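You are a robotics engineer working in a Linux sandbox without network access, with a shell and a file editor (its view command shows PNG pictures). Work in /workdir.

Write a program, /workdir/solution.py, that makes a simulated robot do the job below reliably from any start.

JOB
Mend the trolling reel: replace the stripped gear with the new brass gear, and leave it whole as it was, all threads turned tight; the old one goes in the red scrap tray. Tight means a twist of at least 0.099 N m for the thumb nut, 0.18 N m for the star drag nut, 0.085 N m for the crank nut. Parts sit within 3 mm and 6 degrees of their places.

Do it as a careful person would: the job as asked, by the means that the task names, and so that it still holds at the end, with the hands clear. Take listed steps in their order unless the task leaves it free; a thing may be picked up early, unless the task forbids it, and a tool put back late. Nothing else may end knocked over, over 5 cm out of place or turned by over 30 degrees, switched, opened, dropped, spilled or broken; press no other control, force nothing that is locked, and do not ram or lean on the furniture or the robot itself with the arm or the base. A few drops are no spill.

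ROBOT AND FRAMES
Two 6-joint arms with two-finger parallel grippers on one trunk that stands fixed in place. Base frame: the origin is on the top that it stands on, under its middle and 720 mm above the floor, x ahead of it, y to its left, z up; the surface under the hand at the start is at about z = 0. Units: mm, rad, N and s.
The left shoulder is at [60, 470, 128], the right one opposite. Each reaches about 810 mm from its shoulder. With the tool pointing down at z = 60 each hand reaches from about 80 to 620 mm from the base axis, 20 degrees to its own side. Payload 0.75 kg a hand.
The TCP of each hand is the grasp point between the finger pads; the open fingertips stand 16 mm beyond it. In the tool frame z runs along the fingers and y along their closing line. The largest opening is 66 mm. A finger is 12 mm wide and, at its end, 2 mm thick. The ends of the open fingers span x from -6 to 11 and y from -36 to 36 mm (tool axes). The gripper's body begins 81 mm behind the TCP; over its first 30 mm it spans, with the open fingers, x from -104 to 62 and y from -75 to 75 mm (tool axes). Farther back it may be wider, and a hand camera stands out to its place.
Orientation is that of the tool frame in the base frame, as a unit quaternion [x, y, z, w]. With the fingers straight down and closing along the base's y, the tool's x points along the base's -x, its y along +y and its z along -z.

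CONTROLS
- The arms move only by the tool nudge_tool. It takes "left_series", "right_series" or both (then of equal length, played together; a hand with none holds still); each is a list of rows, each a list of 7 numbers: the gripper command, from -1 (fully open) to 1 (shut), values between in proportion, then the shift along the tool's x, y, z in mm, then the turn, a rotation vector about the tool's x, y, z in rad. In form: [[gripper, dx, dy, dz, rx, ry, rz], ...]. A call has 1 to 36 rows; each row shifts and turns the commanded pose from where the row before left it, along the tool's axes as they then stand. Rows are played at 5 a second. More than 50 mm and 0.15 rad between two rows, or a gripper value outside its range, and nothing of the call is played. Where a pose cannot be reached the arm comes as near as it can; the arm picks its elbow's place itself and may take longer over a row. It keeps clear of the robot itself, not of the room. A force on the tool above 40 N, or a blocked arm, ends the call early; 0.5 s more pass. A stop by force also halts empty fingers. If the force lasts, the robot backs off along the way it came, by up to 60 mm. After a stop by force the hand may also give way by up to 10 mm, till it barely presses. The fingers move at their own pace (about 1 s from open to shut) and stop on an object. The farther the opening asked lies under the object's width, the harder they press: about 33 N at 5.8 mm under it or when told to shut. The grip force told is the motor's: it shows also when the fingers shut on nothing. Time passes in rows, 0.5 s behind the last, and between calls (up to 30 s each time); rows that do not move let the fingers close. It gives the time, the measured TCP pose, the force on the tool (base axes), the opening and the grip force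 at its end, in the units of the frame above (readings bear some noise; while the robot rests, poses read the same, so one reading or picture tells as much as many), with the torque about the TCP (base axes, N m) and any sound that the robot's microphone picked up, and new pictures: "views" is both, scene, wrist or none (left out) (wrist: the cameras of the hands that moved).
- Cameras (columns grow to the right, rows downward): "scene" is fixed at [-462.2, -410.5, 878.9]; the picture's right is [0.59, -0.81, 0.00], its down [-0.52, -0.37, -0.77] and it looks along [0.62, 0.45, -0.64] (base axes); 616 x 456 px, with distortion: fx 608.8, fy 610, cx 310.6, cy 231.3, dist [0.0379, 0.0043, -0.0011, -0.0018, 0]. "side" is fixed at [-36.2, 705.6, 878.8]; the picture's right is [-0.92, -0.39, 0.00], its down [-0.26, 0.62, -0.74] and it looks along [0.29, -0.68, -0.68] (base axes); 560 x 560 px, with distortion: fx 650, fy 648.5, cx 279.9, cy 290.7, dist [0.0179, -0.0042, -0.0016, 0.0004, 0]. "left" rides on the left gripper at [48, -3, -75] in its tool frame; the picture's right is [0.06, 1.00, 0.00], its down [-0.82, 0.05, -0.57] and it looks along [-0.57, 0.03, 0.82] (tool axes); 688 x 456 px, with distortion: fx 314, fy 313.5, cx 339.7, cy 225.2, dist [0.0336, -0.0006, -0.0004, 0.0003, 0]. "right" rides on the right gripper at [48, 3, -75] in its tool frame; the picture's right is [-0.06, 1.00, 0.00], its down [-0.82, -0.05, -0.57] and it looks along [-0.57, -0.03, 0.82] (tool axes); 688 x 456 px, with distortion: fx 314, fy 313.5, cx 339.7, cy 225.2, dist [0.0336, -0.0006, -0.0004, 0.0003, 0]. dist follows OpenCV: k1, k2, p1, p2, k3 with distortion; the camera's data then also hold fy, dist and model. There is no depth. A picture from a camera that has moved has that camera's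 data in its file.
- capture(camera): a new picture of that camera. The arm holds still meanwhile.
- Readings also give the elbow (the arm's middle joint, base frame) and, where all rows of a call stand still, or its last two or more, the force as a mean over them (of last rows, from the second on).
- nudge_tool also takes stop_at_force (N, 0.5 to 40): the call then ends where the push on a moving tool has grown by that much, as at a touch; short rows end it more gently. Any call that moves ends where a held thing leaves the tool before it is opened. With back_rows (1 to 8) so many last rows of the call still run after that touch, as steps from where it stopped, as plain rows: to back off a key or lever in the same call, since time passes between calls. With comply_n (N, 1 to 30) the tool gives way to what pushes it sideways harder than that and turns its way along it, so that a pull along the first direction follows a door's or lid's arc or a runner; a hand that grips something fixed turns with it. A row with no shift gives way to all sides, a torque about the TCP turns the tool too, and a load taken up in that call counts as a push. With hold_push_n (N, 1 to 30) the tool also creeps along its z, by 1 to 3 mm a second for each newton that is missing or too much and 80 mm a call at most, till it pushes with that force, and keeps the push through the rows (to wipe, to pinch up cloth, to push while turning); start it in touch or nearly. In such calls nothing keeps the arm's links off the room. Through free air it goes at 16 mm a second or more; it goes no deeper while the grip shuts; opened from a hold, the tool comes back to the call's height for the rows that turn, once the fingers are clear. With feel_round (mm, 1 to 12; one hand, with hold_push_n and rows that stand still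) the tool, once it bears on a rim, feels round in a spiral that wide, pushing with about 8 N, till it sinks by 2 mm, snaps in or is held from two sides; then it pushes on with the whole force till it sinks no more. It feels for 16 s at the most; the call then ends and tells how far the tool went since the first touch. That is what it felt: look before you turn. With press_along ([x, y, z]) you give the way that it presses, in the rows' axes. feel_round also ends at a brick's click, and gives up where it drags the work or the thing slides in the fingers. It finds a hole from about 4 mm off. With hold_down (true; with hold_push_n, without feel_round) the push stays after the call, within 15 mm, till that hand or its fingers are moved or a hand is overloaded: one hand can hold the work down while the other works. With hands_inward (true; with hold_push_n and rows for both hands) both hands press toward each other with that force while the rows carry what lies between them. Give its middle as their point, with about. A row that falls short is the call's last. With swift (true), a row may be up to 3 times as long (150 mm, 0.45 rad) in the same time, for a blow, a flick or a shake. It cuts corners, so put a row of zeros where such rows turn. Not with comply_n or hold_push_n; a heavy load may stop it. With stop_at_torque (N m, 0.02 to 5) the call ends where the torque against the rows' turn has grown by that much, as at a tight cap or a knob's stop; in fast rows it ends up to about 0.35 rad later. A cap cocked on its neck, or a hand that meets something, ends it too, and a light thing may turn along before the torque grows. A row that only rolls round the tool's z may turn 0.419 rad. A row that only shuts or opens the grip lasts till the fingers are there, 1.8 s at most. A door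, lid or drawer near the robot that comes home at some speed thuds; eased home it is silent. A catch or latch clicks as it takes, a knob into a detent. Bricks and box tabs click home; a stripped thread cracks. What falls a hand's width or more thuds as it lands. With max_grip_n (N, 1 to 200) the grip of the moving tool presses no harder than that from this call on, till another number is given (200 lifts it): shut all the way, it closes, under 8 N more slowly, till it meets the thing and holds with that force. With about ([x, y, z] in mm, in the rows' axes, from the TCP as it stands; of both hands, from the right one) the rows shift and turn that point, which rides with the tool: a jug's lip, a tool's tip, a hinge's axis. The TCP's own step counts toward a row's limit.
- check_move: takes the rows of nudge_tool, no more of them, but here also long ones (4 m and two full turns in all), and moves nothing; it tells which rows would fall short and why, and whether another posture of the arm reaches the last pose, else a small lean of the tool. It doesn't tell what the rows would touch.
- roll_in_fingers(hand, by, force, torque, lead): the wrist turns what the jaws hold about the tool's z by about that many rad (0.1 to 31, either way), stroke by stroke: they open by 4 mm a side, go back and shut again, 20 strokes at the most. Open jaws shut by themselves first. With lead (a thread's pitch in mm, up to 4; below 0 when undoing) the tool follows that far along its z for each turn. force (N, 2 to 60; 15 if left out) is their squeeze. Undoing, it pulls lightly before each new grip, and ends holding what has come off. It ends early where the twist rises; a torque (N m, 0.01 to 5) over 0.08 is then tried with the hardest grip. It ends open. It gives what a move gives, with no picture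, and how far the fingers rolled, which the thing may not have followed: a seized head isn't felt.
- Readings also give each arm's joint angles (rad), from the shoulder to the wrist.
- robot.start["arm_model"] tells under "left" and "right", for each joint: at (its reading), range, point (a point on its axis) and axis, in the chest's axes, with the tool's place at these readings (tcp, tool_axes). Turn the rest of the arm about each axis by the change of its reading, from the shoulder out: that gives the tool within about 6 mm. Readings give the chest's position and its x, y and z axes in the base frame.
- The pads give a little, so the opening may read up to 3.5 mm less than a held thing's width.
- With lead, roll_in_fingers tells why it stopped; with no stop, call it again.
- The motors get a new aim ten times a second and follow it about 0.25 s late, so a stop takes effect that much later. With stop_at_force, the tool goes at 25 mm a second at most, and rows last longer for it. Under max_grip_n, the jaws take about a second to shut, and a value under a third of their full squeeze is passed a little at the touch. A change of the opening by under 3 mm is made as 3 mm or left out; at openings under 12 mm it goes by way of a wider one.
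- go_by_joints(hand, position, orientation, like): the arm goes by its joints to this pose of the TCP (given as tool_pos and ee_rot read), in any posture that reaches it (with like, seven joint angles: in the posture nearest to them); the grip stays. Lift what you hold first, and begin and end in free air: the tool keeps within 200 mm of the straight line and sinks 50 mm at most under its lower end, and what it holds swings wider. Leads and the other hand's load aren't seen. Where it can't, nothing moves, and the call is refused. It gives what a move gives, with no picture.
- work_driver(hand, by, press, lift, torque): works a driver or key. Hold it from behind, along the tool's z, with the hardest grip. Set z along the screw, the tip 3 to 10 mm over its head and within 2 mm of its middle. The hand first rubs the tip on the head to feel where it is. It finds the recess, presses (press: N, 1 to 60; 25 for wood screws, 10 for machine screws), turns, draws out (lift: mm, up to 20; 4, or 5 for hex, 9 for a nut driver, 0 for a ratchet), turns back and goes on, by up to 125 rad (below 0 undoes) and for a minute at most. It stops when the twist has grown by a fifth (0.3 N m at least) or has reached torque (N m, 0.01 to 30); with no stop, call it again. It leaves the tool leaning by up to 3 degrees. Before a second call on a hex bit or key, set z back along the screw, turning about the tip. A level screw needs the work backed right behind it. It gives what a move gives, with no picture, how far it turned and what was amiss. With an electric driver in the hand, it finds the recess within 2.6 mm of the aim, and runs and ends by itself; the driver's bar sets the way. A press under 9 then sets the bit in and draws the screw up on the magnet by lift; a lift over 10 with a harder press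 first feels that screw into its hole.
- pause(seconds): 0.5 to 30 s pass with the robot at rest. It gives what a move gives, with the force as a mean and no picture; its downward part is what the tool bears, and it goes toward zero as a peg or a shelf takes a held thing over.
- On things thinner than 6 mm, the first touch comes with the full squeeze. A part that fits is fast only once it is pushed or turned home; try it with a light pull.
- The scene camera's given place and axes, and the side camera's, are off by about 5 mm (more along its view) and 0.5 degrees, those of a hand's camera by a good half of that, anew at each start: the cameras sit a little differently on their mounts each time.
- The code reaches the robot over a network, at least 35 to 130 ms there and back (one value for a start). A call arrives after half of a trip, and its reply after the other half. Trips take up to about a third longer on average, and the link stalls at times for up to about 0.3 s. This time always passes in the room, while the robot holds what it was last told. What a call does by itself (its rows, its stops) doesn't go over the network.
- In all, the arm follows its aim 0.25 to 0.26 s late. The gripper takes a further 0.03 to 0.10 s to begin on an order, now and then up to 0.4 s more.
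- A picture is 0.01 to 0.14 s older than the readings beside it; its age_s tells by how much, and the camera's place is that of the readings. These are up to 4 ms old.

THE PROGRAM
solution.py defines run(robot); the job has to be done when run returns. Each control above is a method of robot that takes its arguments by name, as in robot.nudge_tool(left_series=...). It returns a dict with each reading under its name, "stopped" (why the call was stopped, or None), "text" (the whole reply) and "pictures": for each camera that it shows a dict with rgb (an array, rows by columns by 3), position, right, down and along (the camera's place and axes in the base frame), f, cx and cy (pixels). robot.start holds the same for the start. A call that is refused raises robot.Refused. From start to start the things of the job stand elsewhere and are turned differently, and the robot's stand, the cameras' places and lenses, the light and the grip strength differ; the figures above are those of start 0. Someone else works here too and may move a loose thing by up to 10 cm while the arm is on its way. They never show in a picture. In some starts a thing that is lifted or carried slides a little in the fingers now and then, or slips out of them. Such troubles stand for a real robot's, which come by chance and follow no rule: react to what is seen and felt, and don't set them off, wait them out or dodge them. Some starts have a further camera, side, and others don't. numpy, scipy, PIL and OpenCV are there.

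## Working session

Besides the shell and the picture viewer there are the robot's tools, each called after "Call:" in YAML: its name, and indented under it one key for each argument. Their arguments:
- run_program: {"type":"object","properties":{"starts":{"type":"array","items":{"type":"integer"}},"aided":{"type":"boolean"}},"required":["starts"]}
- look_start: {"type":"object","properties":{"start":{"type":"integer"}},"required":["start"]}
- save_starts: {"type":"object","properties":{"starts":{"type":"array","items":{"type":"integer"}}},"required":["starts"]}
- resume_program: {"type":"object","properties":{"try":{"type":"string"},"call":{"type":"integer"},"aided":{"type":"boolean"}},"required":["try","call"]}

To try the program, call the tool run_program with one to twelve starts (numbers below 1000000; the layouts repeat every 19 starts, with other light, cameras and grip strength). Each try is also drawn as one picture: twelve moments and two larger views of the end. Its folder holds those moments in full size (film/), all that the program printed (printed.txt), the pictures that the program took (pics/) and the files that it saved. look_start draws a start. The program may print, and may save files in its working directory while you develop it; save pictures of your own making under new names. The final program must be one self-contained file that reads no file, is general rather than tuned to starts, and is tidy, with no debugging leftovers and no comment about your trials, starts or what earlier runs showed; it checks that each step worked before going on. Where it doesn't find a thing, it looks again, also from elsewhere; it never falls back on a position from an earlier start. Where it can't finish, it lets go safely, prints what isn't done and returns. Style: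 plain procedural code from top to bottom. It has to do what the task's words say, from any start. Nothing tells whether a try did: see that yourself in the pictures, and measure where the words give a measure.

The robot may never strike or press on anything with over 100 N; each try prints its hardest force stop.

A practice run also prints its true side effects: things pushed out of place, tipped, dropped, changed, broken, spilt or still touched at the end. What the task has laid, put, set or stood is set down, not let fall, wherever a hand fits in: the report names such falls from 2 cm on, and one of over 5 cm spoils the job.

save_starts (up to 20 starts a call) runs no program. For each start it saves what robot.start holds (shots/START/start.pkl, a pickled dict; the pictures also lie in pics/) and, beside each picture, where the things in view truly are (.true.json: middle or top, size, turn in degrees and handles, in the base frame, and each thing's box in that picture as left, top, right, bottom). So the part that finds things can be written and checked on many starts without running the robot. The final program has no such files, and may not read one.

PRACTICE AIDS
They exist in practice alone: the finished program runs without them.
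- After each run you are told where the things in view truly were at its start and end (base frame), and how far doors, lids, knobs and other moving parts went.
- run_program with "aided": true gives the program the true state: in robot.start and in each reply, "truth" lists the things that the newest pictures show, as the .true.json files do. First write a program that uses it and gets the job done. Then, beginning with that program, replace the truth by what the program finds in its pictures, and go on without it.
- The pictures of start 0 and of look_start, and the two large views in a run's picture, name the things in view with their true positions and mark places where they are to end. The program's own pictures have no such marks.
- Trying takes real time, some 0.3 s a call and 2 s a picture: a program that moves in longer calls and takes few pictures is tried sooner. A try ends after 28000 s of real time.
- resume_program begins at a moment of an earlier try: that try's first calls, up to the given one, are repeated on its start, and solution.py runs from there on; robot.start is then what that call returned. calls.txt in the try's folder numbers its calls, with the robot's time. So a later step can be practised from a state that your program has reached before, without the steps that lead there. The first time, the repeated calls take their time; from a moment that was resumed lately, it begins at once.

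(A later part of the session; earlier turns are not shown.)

```bash
cd /workdir && mkdir -p dev/old/v12 && cp dev/p[0-9]*.py dev/old/v12/ && cat dev/p[0-9]*.py > solution.py && cp solution.py dev/old/v12/ && sed -n 1,600p solution.py
```

```text
"""Mend the trolling reel.

The right hand unscrews the crank nut, lifts off the crank, unscrews the star drag nut and both thumb nuts and lifts
off the side cover, standing each on a free spot of the bench. The stripped gear goes into the scrap tray, by way of
the left hand if the tray is out of the right one's reach. Then the new gear and all the parts go back on, and each
nut is turned until the wrist feels its twist.

The arms' readings are some degrees off, so every picture of the reel also serves to calibrate the arm that took it.
A part that has been moved, or has slipped, is looked for and taken anew.
"""

import cv2
import numpy as np
from scipy.spatial.transform import Rotation

# ---------------------------------------------------------------------------------------------
# Poses: 4 x 4 matrices in mm. Angles are in degrees unless a name or a comment says rad.
# ---------------------------------------------------------------------------------------------


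def frame(position=(0, 0, 0), yaw=0.0, axes=None):
    pose = np.eye(4)
    pose[:3, :3] = Rotation.from_euler("z", yaw, degrees=True).as_matrix() if axes is None else axes
    pose[:3, 3] = position
    return pose


def inverse(pose):
    return frame(-pose[:3, :3].T @ pose[:3, 3], axes=pose[:3, :3].T)


def carry(pose, points):
    return np.asarray(points, float) @ pose[:3, :3].T + pose[:3, 3]


def twist(six):
    """The pose for a shift (mm) and a rotation vector (rad)."""
    return frame(six[:3], axes=Rotation.from_rotvec(six[3:]).as_matrix())


def untwist(pose):
    return np.r_[pose[:3, 3], Rotation.from_matrix(pose[:3, :3]).as_rotvec()]


def yaw_of(pose):
    return float(np.degrees(np.arctan2(pose[1, 0], pose[0, 0])))


def lean_of(pose):
    return float(np.degrees(np.arccos(min(1.0, abs(pose[2, 2])))))


def wrap(angle, period=360.0):
    return (angle + period / 2) % period - period / 2


def spread(shift, turn):
    """Standard deviations of a pose: mm and degrees, one number or three of each."""
    return np.r_[np.ones(3) * shift, np.radians(np.ones(3) * turn)]


def length(vector):
    return float(np.linalg.norm(vector))


# ---------------------------------------------------------------------------------------------
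# Shapes: each thing is a list of solids. A solid is a unit cone or box under an affine map,
# with a colour and the edges worth looking for (t: top rim, b: bottom rim, s: sides).
# ---------------------------------------------------------------------------------------------


def solid(is_round, half_x, half_y, low, high, colour, edges, at=(0, 0), yaw=0.0, taper=1.0):
    place = frame((at[0], at[1], low), yaw) @ np.diag([half_x, half_y, high - low, 1.0])
    return {"round": is_round, "place": place, "taper": taper, "colour": colour, "edges": edges}


def disc(radius, low, high, colour, edges="", at=(0, 0), top=None):
    return solid(True, radius, radius, low, high, colour, edges, at, taper=(top or radius) / radius)


def block(half_x, half_y, low, high, colour, edges="", at=(0, 0)):
    return solid(False, half_x, half_y, low, high, colour, edges, at)


def placed(shape, pose):
    return [{**piece, "place": pose @ piece["place"]} for piece in shape]


# Ranges of log red/green, log blue/green and log brightness, each against the bench.
COLOURS = {"wood": ((0.27, 0.37), (-0.26, -0.14), (-0.8, -0.05)),
           "brown": ((0.21, 0.33), (-0.24, -0.08), (-1.4, -0.5)),
           "red": ((0.7, 1.7), (0.0, 0.22), (-1.5, 0.05)),
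           "blue": ((-0.55, -0.15), (0.45, 0.9), (-1.2, 0.2)),
           "gold": ((0.26, 0.43), (-0.95, -0.42), (-1.1, 0.35)),
           "black": ((0.06, 0.18), (0.03, 0.16), (-2.2, -0.75)),
           "steel": ((0.08, 0.16), (0.08, 0.17), (-0.7, 0.7)),
           "paper": ((0.12, 0.19), (0.02, 0.08), (-0.35, 0.45)),
           "bench": ((-0.03, 0.03), (-0.03, 0.03), (-0.9, 0.4))}
VIVID = ("wood", "brown", "red", "blue", "gold", "black")


# ---------------------------------------------------------------------------------------------
# The shapes of the reel, its parts and the things round it. The reel's frame is on the bench
# under the shaft, with x toward the reel's middle. A part's frame is at its foot.
# ---------------------------------------------------------------------------------------------

SIDES = (-1, 1)
REEL = [block(59.7, 74.1, 0, 12.5, "wood", "t", (20, 0)),
        *[block(24.9, 7.4, 12.5, 30.6, "wood", "tb", (20, 50 * y)) for y in SIDES],
        *[disc(3.1, 12.5, 16.7, "shiny", "tb", (20 + 50 * x, 64.6 * y)) for x in SIDES for y in SIDES],
        *[disc(2.4, 30.6, 33.8, "shiny", "tb", (20 + 14 * x, 50 * y)) for x in SIDES for y in SIDES],
        disc(41.9, 12.5, 84, "shiny", "t", (20, 0)), disc(4.5, 84, 96, "pin", "", (20, 0)),
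        block(3, 36, 45, 60, "shiny", "", (73, 0)), block(6, 11, 45, 60, "shiny", "", (66, 0)),
        disc(4.9, 84, 137, "pin", "s"), block(3, 4.4, 137, 144, "pin"), disc(2.8, 144, 153, "pin", "s"),
        disc(2.8, 153, 154, "pin", "ts", top=1.7),
        *[disc(2.3, 84, 112.4, "pin", "s", (28, 31 * y)) for y in SIDES],
        *[disc(2.3, 112.4, 113, "pin", "t", (28, 31 * y), 1.35) for y in SIDES]]
COVER = [disc(41.7, 18, 20, "red", "t", (20, 0)), disc(41.7, 0, 18, "shiny", "", (20, 0)),
         disc(14.65, 20, 32, "red", "tb"), disc(6.15, 32, 32.05, "hole", "t"),
         *[disc(3.35, 20, 20.05, "hole", "t", (28, 31 * y)) for y in SIDES]]
THUMB_NUT = [disc(7.8, 0, 16.8, "shiny"), disc(7.8, 16.8, 18.2, "shiny", top=6.7), disc(6.7, 18.2, 18.3, "steel", "t")]
STAR = [*[solid(True, 12.7, 6.1, 6.4, 14, "gold", "tb", carry(frame(yaw=yaw), (-14, 0, 0)), yaw)
          for yaw in range(0, 360, 72)],
        disc(9, 0, 6.4, "gold"), disc(5.5, 14, 14.05, "hole", "t")]
CRANK = [disc(10, 0, 7.9, "shiny"), disc(10, 7.9, 8, "steel", "t"), block(7, 51.7, 2, 6, "steel", "t"),
         *[disc(8.7, 6, 29, "black", "s", (0, 43.9 * y)) for y in SIDES],
         *[disc(8.7, 29, 33, "black", "tbs", (0, 43.9 * y), 6.4) for y in SIDES]]
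CRANK_NUT = [disc(8.85, 0, 13, "blue", "bs"), disc(8.85, 13, 15, "blue", "tbs", top=7.15)]
TRAY_FLOOR = 4
TRAY = [block(51.1, 38.1, 0, TRAY_FLOOR, "red"), *[block(1.7, 41.5, 0, 26, "red", "t", (52.8 * x, 0)) for x in SIDES],
        *[block(51.1, 1.7, 0, 26, "red", "t", (0, 39.8 * y)) for y in SIDES]]
LEAFLET = [block(6.7, 210, 0, 26.5 * (k + 0.5), "paper", "", (13.4 * (k + 0.5), 0)) for k in range(10)]
POST = [disc(46, 0, 50, "shiny"), disc(24, 50, 400, "shiny", "", (-8, 0))]


# ---------------------------------------------------------------------------------------------
# Seeing: solids are ray-cast into a picture, and their edges are fitted to the picture's edges.
# Pixel coordinates are those of a pinhole camera; the lens's distortion enters on lookup.
# ---------------------------------------------------------------------------------------------


def tones(rgb):
    """Log red/green, log blue/green and log brightness of colours."""
    logs = np.log(rgb + 12.0)
    return np.stack([logs[..., 0] - logs[..., 1], logs[..., 2] - logs[..., 1], np.log(rgb.mean(-1) + 12.0)], -1)


def make_view(picture, pose=None, bench=None):
    """A picture with its camera's pose, and with the bench's colour in it as a grey card."""
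    given = frame(picture["position"], axes=np.array([picture["right"], picture["down"], picture["along"]]).T)
    view = {"rgb": picture["rgb"].astype(np.float32), "pose": twist(untwist(given)) if pose is None else pose,
            "focal": np.array([picture["f"], picture.get("fy", picture["f"])]),
            "centre": np.array([picture["cx"], picture["cy"]]),
            "dist": np.array(picture.get("dist", np.zeros(5)), float), "blind": None}
    view["bench"] = bench_tone(view) if bench is None else bench
    return view


def bench_tone(view):
    """The commonest bright colour of the part of the bench that lies between the arms."""
    spots = np.dstack([pixel_grid((-20, -380), (330, 380), 5), np.zeros((152, 70))])
    rgb, seen = look_up(view, pixels_of(view, carry(inverse(view["pose"]), spots)))
    tone = tones(cv2.blur(rgb, (3, 3)))[seen] if seen.sum() > 200 else tones(view["rgb"][::8, ::8]).reshape(-1, 3)
    tone = tone[tone[:, 2] > np.percentile(tone[:, 2], 90) - 0.9]
    middle = np.array([-0.17, -0.12])
    for reach in (0.3, 0.15, 0.08, 0.05, 0.05):
        away = np.hypot(*(tone[:, :2] - middle).T)
        near = tone[away <= max(reach, np.percentile(away, 5))]
        middle = np.median(near[:, :2], 0)
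    return np.median(near, 0)


def pixels_of(view, points):
    """Pixels of points given in the camera's frame."""
    return points[..., :2] / np.maximum(points[..., 2:], 1.0) * view["focal"] + view["centre"]


def rays_of(view, pixels):
    flat = (np.asarray(pixels, float) - view["centre"]) / view["focal"]
    return np.concatenate([flat, np.ones_like(flat[..., :1])], -1)


def look_up(view, pixels):
    """Colours at a 2-d array of pixels, and which of them are inside the picture and not behind a finger."""
    x, y = np.moveaxis((pixels - view["centre"]) / view["focal"], -1, 0)
    k1, k2, p1, p2, k3 = view["dist"]
    r2 = np.minimum(x * x + y * y, 4.0)
    gain = 1 + r2 * (k1 + r2 * (k2 + r2 * k3))
    u = (x * gain + 2 * p1 * x * y + p2 * (r2 + 2 * x * x)) * view["focal"][0] + view["centre"][0]
    v = (y * gain + p1 * (r2 + 2 * y * y) + 2 * p2 * x * y) * view["focal"][1] + view["centre"][1]
    rows, columns = view["rgb"].shape[:2]
    seen = (u > 0.5) & (u < columns - 1.5) & (v > 0.5) & (v < rows - 1.5)
    u, v = np.clip(u, 0, columns - 1).astype(np.float32), np.clip(v, 0, rows - 1).astype(np.float32)
    if view["blind"] is not None:
        whole = np.round(pixels).astype(int)
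        seen &= view["blind"][np.clip(whole[..., 1], 0, rows - 1), np.clip(whole[..., 0], 0, columns - 1)] == 0
    return cv2.remap(view["rgb"], u, v, cv2.INTER_LINEAR), seen


def likeness(view, rgb, colour):
    """How well colours match a named one, from 0 to 1."""
    if colour not in COLOURS:
        return np.full(rgb.shape[:-1], 0.6)
    tone = tones(rgb) - view["bench"]
    low, high = np.array(COLOURS[colour], float).T
    outside = np.maximum(0, np.maximum(low - tone, tone - high)) / (0.05, 0.05, 0.2)
    return np.exp(-0.5 * (outside ** 2).sum(-1))


def cast(solids, rays):
    """Depth, solid number (-1: none) and face of what rays meet first; all in the camera's frame."""
    depth = np.full(len(rays), np.inf)
    which, face = np.full(len(rays), -1), np.zeros(len(rays), int)
    unit = rays / np.linalg.norm(rays, axis=1, keepdims=True)
    for number, piece in enumerate(solids):
        place = piece["place"]
        middle = carry(place, (0, 0, 0.5))
        radius = length(place[:3, :3] * (max(1, piece["taper"]), max(1, piece["taper"]), 0.5))
        near = np.flatnonzero(middle @ middle - (unit @ middle) ** 2 < radius ** 2)
        if not len(near):
            continue
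        back = np.linalg.inv(place)
        eye, way = back[:3, 3], rays[near] @ back[:3, :3].T
        way[np.abs(way) < 1e-12] = 1e-12
        hits = [((level - eye[2]) / way[:, 2], side) for level, side in ((1, 1), (0, 2))]
        slope = piece["taper"] - 1
        if piece["round"]:
            a = way[:, 0] ** 2 + way[:, 1] ** 2 - (slope * way[:, 2]) ** 2
            b = way[:, :2] @ eye[:2] - slope * way[:, 2] * (1 + slope * eye[2])
            root = b * b - a * (eye[:2] @ eye[:2] - (1 + slope * eye[2]) ** 2)
            hits.append((np.where(root > 0, (-b - np.sqrt(np.abs(root))) / a, -1), 0))
        else:
            hits += [((np.sign(eye[k]) - eye[k]) / way[:, k], 3 + k) for k in (0, 1)]
        for far, side in hits:
            x, y, z = (eye + far[:, None] * way).T
            wide = np.hypot(x, y) / (1 + slope * z.clip(0, 1)) if piece["round"] else np.maximum(abs(x), abs(y))
            good = (far > 0) & (far < depth[near]) & (wide < 1 + 1e-6) & (abs(z - 0.5) < 0.5 + 1e-6)
            depth[near[good]], which[near[good]], face[near[good]] = far[good], number, side
    return depth, which, face


def outline(view, piece, gap):
    """Points along a solid's edges, about gap pixels apart, and points just further on; unit coordinates."""
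    place, taper = piece["place"], piece["taper"]
    steps = view["focal"][0] / max(30.0, place[2, 3]) / gap * np.linalg.norm(place[:3, :3], axis=0)
    paths = []

    def line(a, b):
        count = max(1, int(length((np.array(b) - a) * steps)))
        share = ((np.arange(count) + 0.5) / count)[:, None]
        paths.append([a + (np.array(b) - a) * (share + extra) for extra in (0, 1e-3)])

    corners = [(1, 1), (-1, 1), (-1, -1), (1, -1)]
    for letter, level, radius in (("b", 0.0, 1.0), ("t", 1.0, taper)):
        if letter in piece["edges"] and piece["round"]:
            angles = np.linspace(0, 2 * np.pi, max(8, int(np.pi * radius * (steps[0] + steps[1]))), endpoint=False)
            paths.append([np.c_[radius * np.cos(angle), radius * np.sin(angle), np.full(len(angle), level)]
                          for angle in (angles, angles + 1e-3)])
        elif letter in piece["edges"]:
            for k in range(4):
                line(np.array([*corners[k - 1], level]), (*corners[k], level))
    if "s" in piece["edges"] and piece["round"]:
        eye = np.linalg.inv(place)[:3, 3]
        ratio = (1 + (taper - 1) * eye[2]) / max(1e-9, np.hypot(*eye[:2]))
        for side in (-1, 1) if abs(ratio) < 1 else ():
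            angle = np.arctan2(eye[1], eye[0]) + side * np.arccos(ratio)
            line(np.array([np.cos(angle), np.sin(angle), 0]), (taper * np.cos(angle), taper * np.sin(angle), 1))
    elif "s" in piece["edges"]:
        for corner in corners:
            line(np.array([*corner, 0.0]), (*corner, 1))
    return [np.vstack([path[k] for path in paths] + [np.zeros((0, 3))]) for k in (0, 1)]


def visible_edges(view, solids, count, gap=3.0):
    """The edge points of the first count solids (camera's frame), with the colours on their two sides. Those with
    another edge close by are left out, if enough remain."""
    points, ahead, owner = [], [], []
    for number, piece in enumerate(solids[:count]):
        here, next_ = outline(view, piece, gap)
        points.append(carry(piece["place"], here * (1.0005, 1.0005, 1)))
        ahead.append(carry(piece["place"], next_ * (1.0005, 1.0005, 1)))
        owner.append(np.full(len(here), number))
    points, ahead, owner = np.vstack(points), np.vstack(ahead), np.concatenate(owner)
    pixels = pixels_of(view, points)
    along = pixels_of(view, ahead) - pixels
    normals = along[:, ::-1] * (1, -1) / (np.linalg.norm(along, axis=1, keepdims=True) + 1e-12)
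    probes = pixels[:, None] + normals[:, None] * np.array([-2.2, -0.3, 0, 0.3, 2.2])[:, None]
    keep = look_up(view, probes)[1].all(1) & (points[:, 2] > 20)
    points, normals, owner, probes = points[keep], normals[keep], owner[keep], probes[keep]
    depth, which, face = (a.reshape(-1, 5) for a in cast(solids, rays_of(view, probes.reshape(-1, 2))))
    patch = which * 8 + face
< truncated lines 292-325 >
...  offsets, strength, fitness = edge_scores(view, edges, reach)
    before, here, after = strength[:, :-2], strength[:, 1:-1], strength[:, 2:]
    peak = (here > before) & (here >= after)
    finer = 0.25 * (before - after) / np.minimum(before - 2 * here + after, -1e-6)
    return offsets[1:-1] + np.where(peak, finer, 0), fitness[:, 1:-1] * peak


def edge_slopes(view, edges, pivot):
    """How each edge point moves along its normal with a twist about pivot (a pose in the camera's frame)."""
    points, scaled = edges["points"], edges["normals"] * view["focal"]
    pull = np.c_[scaled, -(scaled * points[:, :2]).sum(1) / points[:, 2]] / points[:, 2:]
    return np.c_[pull @ pivot[:3, :3], np.cross(points - pivot[:3, 3], pull) @ pivot[:3, :3]]


def fit_edges(view, edges_at, pivot, sigma, reaches):
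    """Move a thing so that its edges, edges_at(motion), fall on the picture's: by a twist about pivot that is
    expected to be within sigma. Gives that motion (base frame), its covariance and how many edges matched."""
    state, motion, prior = np.zeros(6), np.eye(4), np.diag(1 / np.asarray(sigma) ** 2)
    for reach in reaches:
        edges = edges_at(motion)
        if len(edges["points"]) < 8:
            return {"motion": motion, "share": 0.0, "matched": 0, "covariance": np.linalg.inv(prior)}
        offsets, fitness = edge_peaks(view, edges, reach)
        slopes = edge_slopes(view, edges, inverse(view["pose"]) @ motion @ pivot)
        step = np.zeros(6)
        for blur in np.geomspace(reach * 0.6, max(0.45, reach * 0.2), 8):
            pull = fitness * np.exp(-0.5 * ((offsets - (slopes @ step)[:, None]) / blur) ** 2)
            weight = pull.sum(1) / (pull.sum(1) + 0.12)
            target = (pull * offsets).sum(1) / (pull.sum(1) + 1e-9)
            scaled = slopes.T * weight / (4 * blur ** 2)
            information = scaled @ slopes + prior
            step = np.linalg.solve(information, scaled @ target - prior @ state)
        state = untwist(twist(state) @ twist(step))
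        motion = pivot @ twist(state) @ inverse(pivot)
    close = (fitness * (np.abs(offsets - (slopes @ step)[:, None]) < 1.0)).max(1) > 0.1
    return {"motion": motion, "share": float(close.mean()), "matched": int(close.sum()),
            "covariance": np.linalg.inv(information)}


def fit_solids(view, moving, still, pivot, sigma, reaches=(12, 6, 3, 2)):
    """fit_edges for solids (base frame), among still ones that may hide them."""
    to_camera = inverse(view["pose"])
    still = placed(still, to_camera)
    return fit_edges(view, lambda motion: visible_edges(view, placed(moving, to_camera @ motion) + still, len(moving)),
                     pivot, sigma, reaches)


# ---------------------------------------------------------------------------------------------
# Searching: where in a view a shape's colours are.
# ---------------------------------------------------------------------------------------------


def pixel_grid(low, high, step):
    return np.stack(np.meshgrid(np.arange(low[0], high[0], step), np.arange(low[1], high[1], step)), -1).astype(float)


def rim_points(shape):
    """Points along the top rims of a shape's solids, some 8 mm apart."""
    points = []
    for piece in shape:
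        angles = np.linspace(0, 2 * np.pi, 8 * int(1 + length(piece["place"][:2, :2]) / 10), endpoint=False)
        ring = np.c_[np.cos(angles), np.sin(angles)]
        ring = ring if piece["round"] else ring / np.abs(ring).max(1, keepdims=True)
        points.append(carry(piece["place"], np.c_[ring, np.ones(len(ring))]))
    return np.vstack(points)


def templates(shape, step):
    """A shape from straight above, as a template for each colour and height: plus inside, minus just outside."""
    radius = step * np.ceil(np.hypot(*rim_points(shape)[:, :2].T).max() / step + 4)
    grid = pixel_grid((-radius, -radius), (radius + step / 2,) * 2, step)
    rays = np.dstack([grid / 1e4, np.full(grid.shape[:2], -1.0)]).reshape(-1, 3)
    which = cast(placed(shape, frame((0, 0, -1e4))), rays)[1].reshape(grid.shape[:2])
    names = np.array([piece["colour"] for piece in shape] + ["around"])[which]
    heights = np.array([round(piece["place"][2, 2:].sum()) for piece in shape] + [0])[which]
    layers = {}
    for name, height in set(zip(names.ravel(), heights.ravel())):
        if name in COLOURS:
            inside = ((names == name) & (heights == height)).astype(np.float32)
            ring = cv2.dilate(inside, np.ones((7, 7))) * (names != name)
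            weight = (names == name).sum() ** -0.5
            layers[name, height] = (inside - 0.7 * ring * min(1.0, inside.sum() / (ring.sum() + 1))) * weight
    area = sum(layer.clip(0).sum() for layer in layers.values())
    return {key: (layer / area).astype(np.float32) for key, layer in layers.items()}, radius


def locate(views, shape, middle, reach, yaws, step, count=1):
    """The poses within reach of a point, at its height, where a shape's colours match the views best:
    a list of (match from 0 to 1, pose)."""
    low, maps, scores = np.array(middle[:2]) - reach, {}, []
    for yaw in yaws:
        layers, radius = templates(placed(shape, frame(yaw=yaw)), step)
        grid = pixel_grid(low - radius, low + 2 * np.array(reach) + radius + step / 2, step)
        for name, height in set(layers) - {key[:2] for key in maps if key[2] == radius}:
            spots = np.dstack([grid, np.full(grid.shape[:2], middle[2] + height)])
            looks = [look_up(view, pixels_of(view, carry(inverse(view["pose"]), spots))) for view in views]
            found = [likeness(view, rgb, name) * seen for view, (rgb, seen) in zip(views, looks)]
            seen = sum(seen * 1.0 for _, seen in looks)
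            maps[name, height, radius] = np.where(seen, (sum(found) / seen.clip(1) + np.max(found, 0)) / 2, 0.1)
        scores.append(sum(cv2.matchTemplate(maps[*key, radius].astype(np.float32), layer, cv2.TM_CCORR)
                          for key, layer in layers.items()))
    scores, best = np.array(scores), []
    for _ in range(count):
        turn, row, column = np.unravel_index(np.argmax(scores), scores.shape)
        best.append((float(scores.max()), frame((*(low + step * np.array([column, row])), middle[2]), yaws[turn])))
        near = int(radius / step)
        scores[:, max(0, row - near):row + near, max(0, column - near):column + near] = -1
    return best


def overlap(view, shape):
    """How well the patch of a shape's colour in a view covers what the shape would show of it, from 0 to 1."""
    solids = placed(shape, inverse(view["pose"]))
    rim = pixels_of(view, rim_points(solids))
    margin = np.ptp(rim, axis=0).max() / 2
    pixels = pixel_grid(rim.min(0) - margin, rim.max(0) + margin, margin / 20)
    which = cast(solids, rays_of(view, pixels.reshape(-1, 2)))[1].reshape(pixels.shape[:2])
    names = np.array([piece["colour"] for piece in shape] + ["around"])[which]
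    colour = next((piece["colour"] for piece in shape if piece["colour"] in VIVID), "steel")
    rgb, seen = look_up(view, pixels)
    seen &= names != "hole"
    shown, meant = likeness(view, rgb, colour)[seen], names[seen] == colour
    return np.minimum(shown, meant).sum() / max(1.0, np.maximum(shown, meant).sum())


# ---------------------------------------------------------------------------------------------
# The fingers in their own hand's pictures.
# ---------------------------------------------------------------------------------------------


def finger_corners(width, side):
    """A finger's outline as the hand's camera sees it (tool frame): from the root of its back to its tip, and on
    along the far edge of its pad."""
    corners = np.array([(12.56, 10.42, -4), (8.8, 1.0, 16), (8.8, -0.12, 16), (-1.3, -0.12, 16), (-15.7, 3.83, -24)])
    return (corners + (0, width / 2, 0)) * (1, side, 1)


def finger_edges(tool, width):
    """Edge points of both fingers for a tool whose pose is given in the camera's frame."""
    points, ahead = [], []
    for side in (-1, 1):
        corners = carry(tool, finger_corners(width, side)[::side])
        for k, count in enumerate((20, 0, 8, 20)[::side]):
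            share = np.linspace(0.15, 0.85, count)[:, None]
            points.append(corners[k] + (corners[k + 1] - corners[k]) * share)
            ahead.append(corners[k] + (corners[k + 1] - corners[k]) * (share + 0.01))
    points, ahead = np.vstack(points), np.vstack(ahead)
    along = ahead[:, :2] / ahead[:, 2:] - points[:, :2] / points[:, 2:]
    return {"points": points, "normals": along[:, ::-1] * (-1, 1) / np.linalg.norm(along, axis=1, keepdims=True),
            "sides": np.array([("black", "around")] * len(points))}


def finger_mask(view, mount, width):
    """The pixels that the fingers cover."""
    mask = np.zeros(view["rgb"].shape[:2], np.uint8)
    for side in (-1, 1):
        back, *tip, pad = pixels_of(view, carry(inverse(mount), finger_corners(width, side)))
        back, pad = tip[0] + (back - tip[0]) * 2.6, tip[-1] + (pad - tip[-1]) * 6
        outward = np.array([side * 700.0, 0])
        cv2.fillPoly(mask, [np.round([back + outward, back, *tip, pad, pad + outward]).astype(np.int32)], 1)
    return cv2.dilate(mask, np.ones((3, 3), np.uint8))


def find_mount(view, tool, width):
    """Where a hand's camera truly sits in the tool frame, from the open fingers in its view; None if unclear."""
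    view = view | {"pose": inverse(tool) @ view["pose"]}
    best, mount = 0.6, None
    for shift in [frame((x, y, 0)) for x in (0, -5, 5) for y in (0, -4, 4)]:
        fit = fit_edges(view, lambda motion: finger_edges(inverse(view["pose"]) @ motion @ shift, width),
                        np.eye(4), spread(4, 0.2), (16, 8, 4, 2))
        if fit["share"] > best:
            best, mount = fit["share"], inverse(fit["motion"] @ shift) @ view["pose"]
    return mount


# ---------------------------------------------------------------------------------------------
# The arm's kinematics, in its six moving joints (rad).
# ---------------------------------------------------------------------------------------------


def make_chain(start, hand):
    model = start["arm_model"][hand]
    moving = [k for k, axis in enumerate(model["axis"]) if length(axis) > 0.5]
    chest = frame(start["chest position"], axes=np.array(start["chest axes"]).T)
    tool = twist(untwist(chest @ frame(model["tcp"], axes=np.array(model["tool_axes"]).T)))
    points, axes = carry(chest, model["point"])[moving], np.array(model["axis"])[moving] @ chest[:3, :3].T
    points[5], axes[5] = tool[:3, 3], tool[:3, 2] * np.sign(axes[5] @ tool[:3, 2])
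    return {"moving": moving, "at": np.array(model["at"])[moving], "range": np.array(model["range"])[moving],
            "points": points, "axes": axes / np.linalg.norm(axes, axis=1, keepdims=True), "tool": tool}


def forward(chain, joints):
    """The tool's pose, and its Jacobian (shift of the TCP and turn, base axes)."""
    turns = Rotation.from_rotvec(chain["axes"] * (joints - chain["at"])[:, None]).as_matrix()
    pose, points, axes = np.eye(4), [], []
    for turn, point, axis in zip(turns, chain["points"], chain["axes"]):
        points.append(carry(pose, point))
        axes.append(pose[:3, :3] @ axis)
        pose = pose @ frame(point - turn @ point, axes=turn)
    pose = pose @ chain["tool"]
    return pose, np.vstack([np.cross(axes, pose[:3, 3] - points).T, np.transpose(axes)])


def gap_between(pose, goal):
    """Shift and turn (base axes) that take a pose to another."""
    return np.r_[goal[:3, 3] - pose[:3, 3], Rotation.from_matrix(goal[:3, :3] @ pose[:3, :3].T).as_rotvec()]


def joints_for(chain, goal, near):
    """The joint angles next to given ones that put the tool at a pose, or as close as they can."""
    joints, scale = np.array(near, float), np.array([1, 1, 1, 200, 200, 200])
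    for _ in range(40):
        pose, jacobian = forward(chain, joints)
        error, jacobian = gap_between(pose, goal) * scale, jacobian * scale[:, None]
        if length(error) < 0.005:
            break
        step = np.linalg.solve(jacobian.T @ jacobian + np.eye(6) * 4, jacobian.T @ error)
        joints += step / max(1.0, length(step) / 0.4)
    return joints


# ---------------------------------------------------------------------------------------------
# Moving. An arm's record holds its read joints, the command that it follows, and its estimated
# errors: of the joints (a lasting part, and one that changes with the posture), of the base's
# place and of the camera's mount. Goals are true poses. A joint sticks while its command leads
# it by less than its slack; so it is commanded past its goal by that much, and afterwards back
# to where it is at ease.
# ---------------------------------------------------------------------------------------------

DOWN = np.diag([-1.0, 1.0, -1.0, 1.0])
FULL_OPENING = 66.0
FINGERTIPS = frame((0, 0, 16))
ROLL_LIMIT = 2.92
TRAVEL_HEIGHT = 212.0
SAG = np.array([0, -0.012, 0, 0, 0, 0])
SLACK = np.array([3.0, 18.0, 6.0, 2.5, 3.0, 3.5]) / 1000
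POSTURE_ERROR = np.radians([0.2, 0.25, 0.25, 0.25, 0.3, 0.4])
ERRORS = np.r_[np.radians([2.0, 1.5, 1.5, 3.0, 3.0, 4.0]), POSTURE_ERROR, 8, 8, 0.5, spread(0.3, 0.35)]
SHOULDER, WRIST, ROLL = np.eye(6)[1], np.eye(6)[3] + np.eye(6)[4], np.eye(6)[5]


def tips_at(position, yaw):
    """The tool's pose when it points down with its fingertips at a position."""
    return frame(position, yaw) @ DOWN @ inverse(FINGERTIPS)


def leaning(tool, angle):
    """A pose of the tool, tipped about the line between its fingertips (rad; above 0, the camera's side goes up)."""
    return tool @ FINGERTIPS @ twist([0, 0, 0, 0, angle, 0]) @ inverse(FINGERTIPS)


def make_arm(robot, hand):
    arm = {"robot": robot, "hand": hand, "chain": make_chain(robot.start, hand), "grip": -1.0, "mount": None,
           "bench": None, "load": None, "errors": np.zeros(21), "doubt": np.diag(ERRORS ** 2), "slack": SLACK}
    take_readings(arm, robot.start)
    arm["command"] = at_ease(arm)
    return arm


def take_readings(arm, reply):
    """The joint angles are those that agree best with all the rounded readings."""
    hand, chain = arm["hand"], arm["chain"]
    angles = np.array(reply[hand + "_joint angles"])[chain["moving"]]
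    read = frame(reply[hand + "_tool_pos"], axes=Rotation.from_quat(reply[hand + "_ee_rot"]).as_matrix())
    pose, jacobian = forward(chain, angles)
    weights = np.repeat([0.02, 1.0], 3)
    slopes = jacobian * weights[:, None]
    joints = angles + np.linalg.solve(slopes.T @ slopes + np.eye(6), slopes.T @ (gap_between(pose, read) * weights))
    moved = length((joints - arm.get("joints", joints)) * (1, 1, 1, 1, 1, 0.15))
    keep = np.repeat([1.0, np.exp(-moved / 0.6), 1.0], [6, 6, 9])
    arm["errors"] *= keep
    arm["doubt"] = arm["doubt"] * np.outer(keep, keep) + np.diag((1 - keep ** 2) * ERRORS ** 2)
    arm.update(joints=joints, reply=reply, width=reply[hand + "_width"], squeeze=reply[hand + "_finger_force"])


def joint_errors(arm):
```

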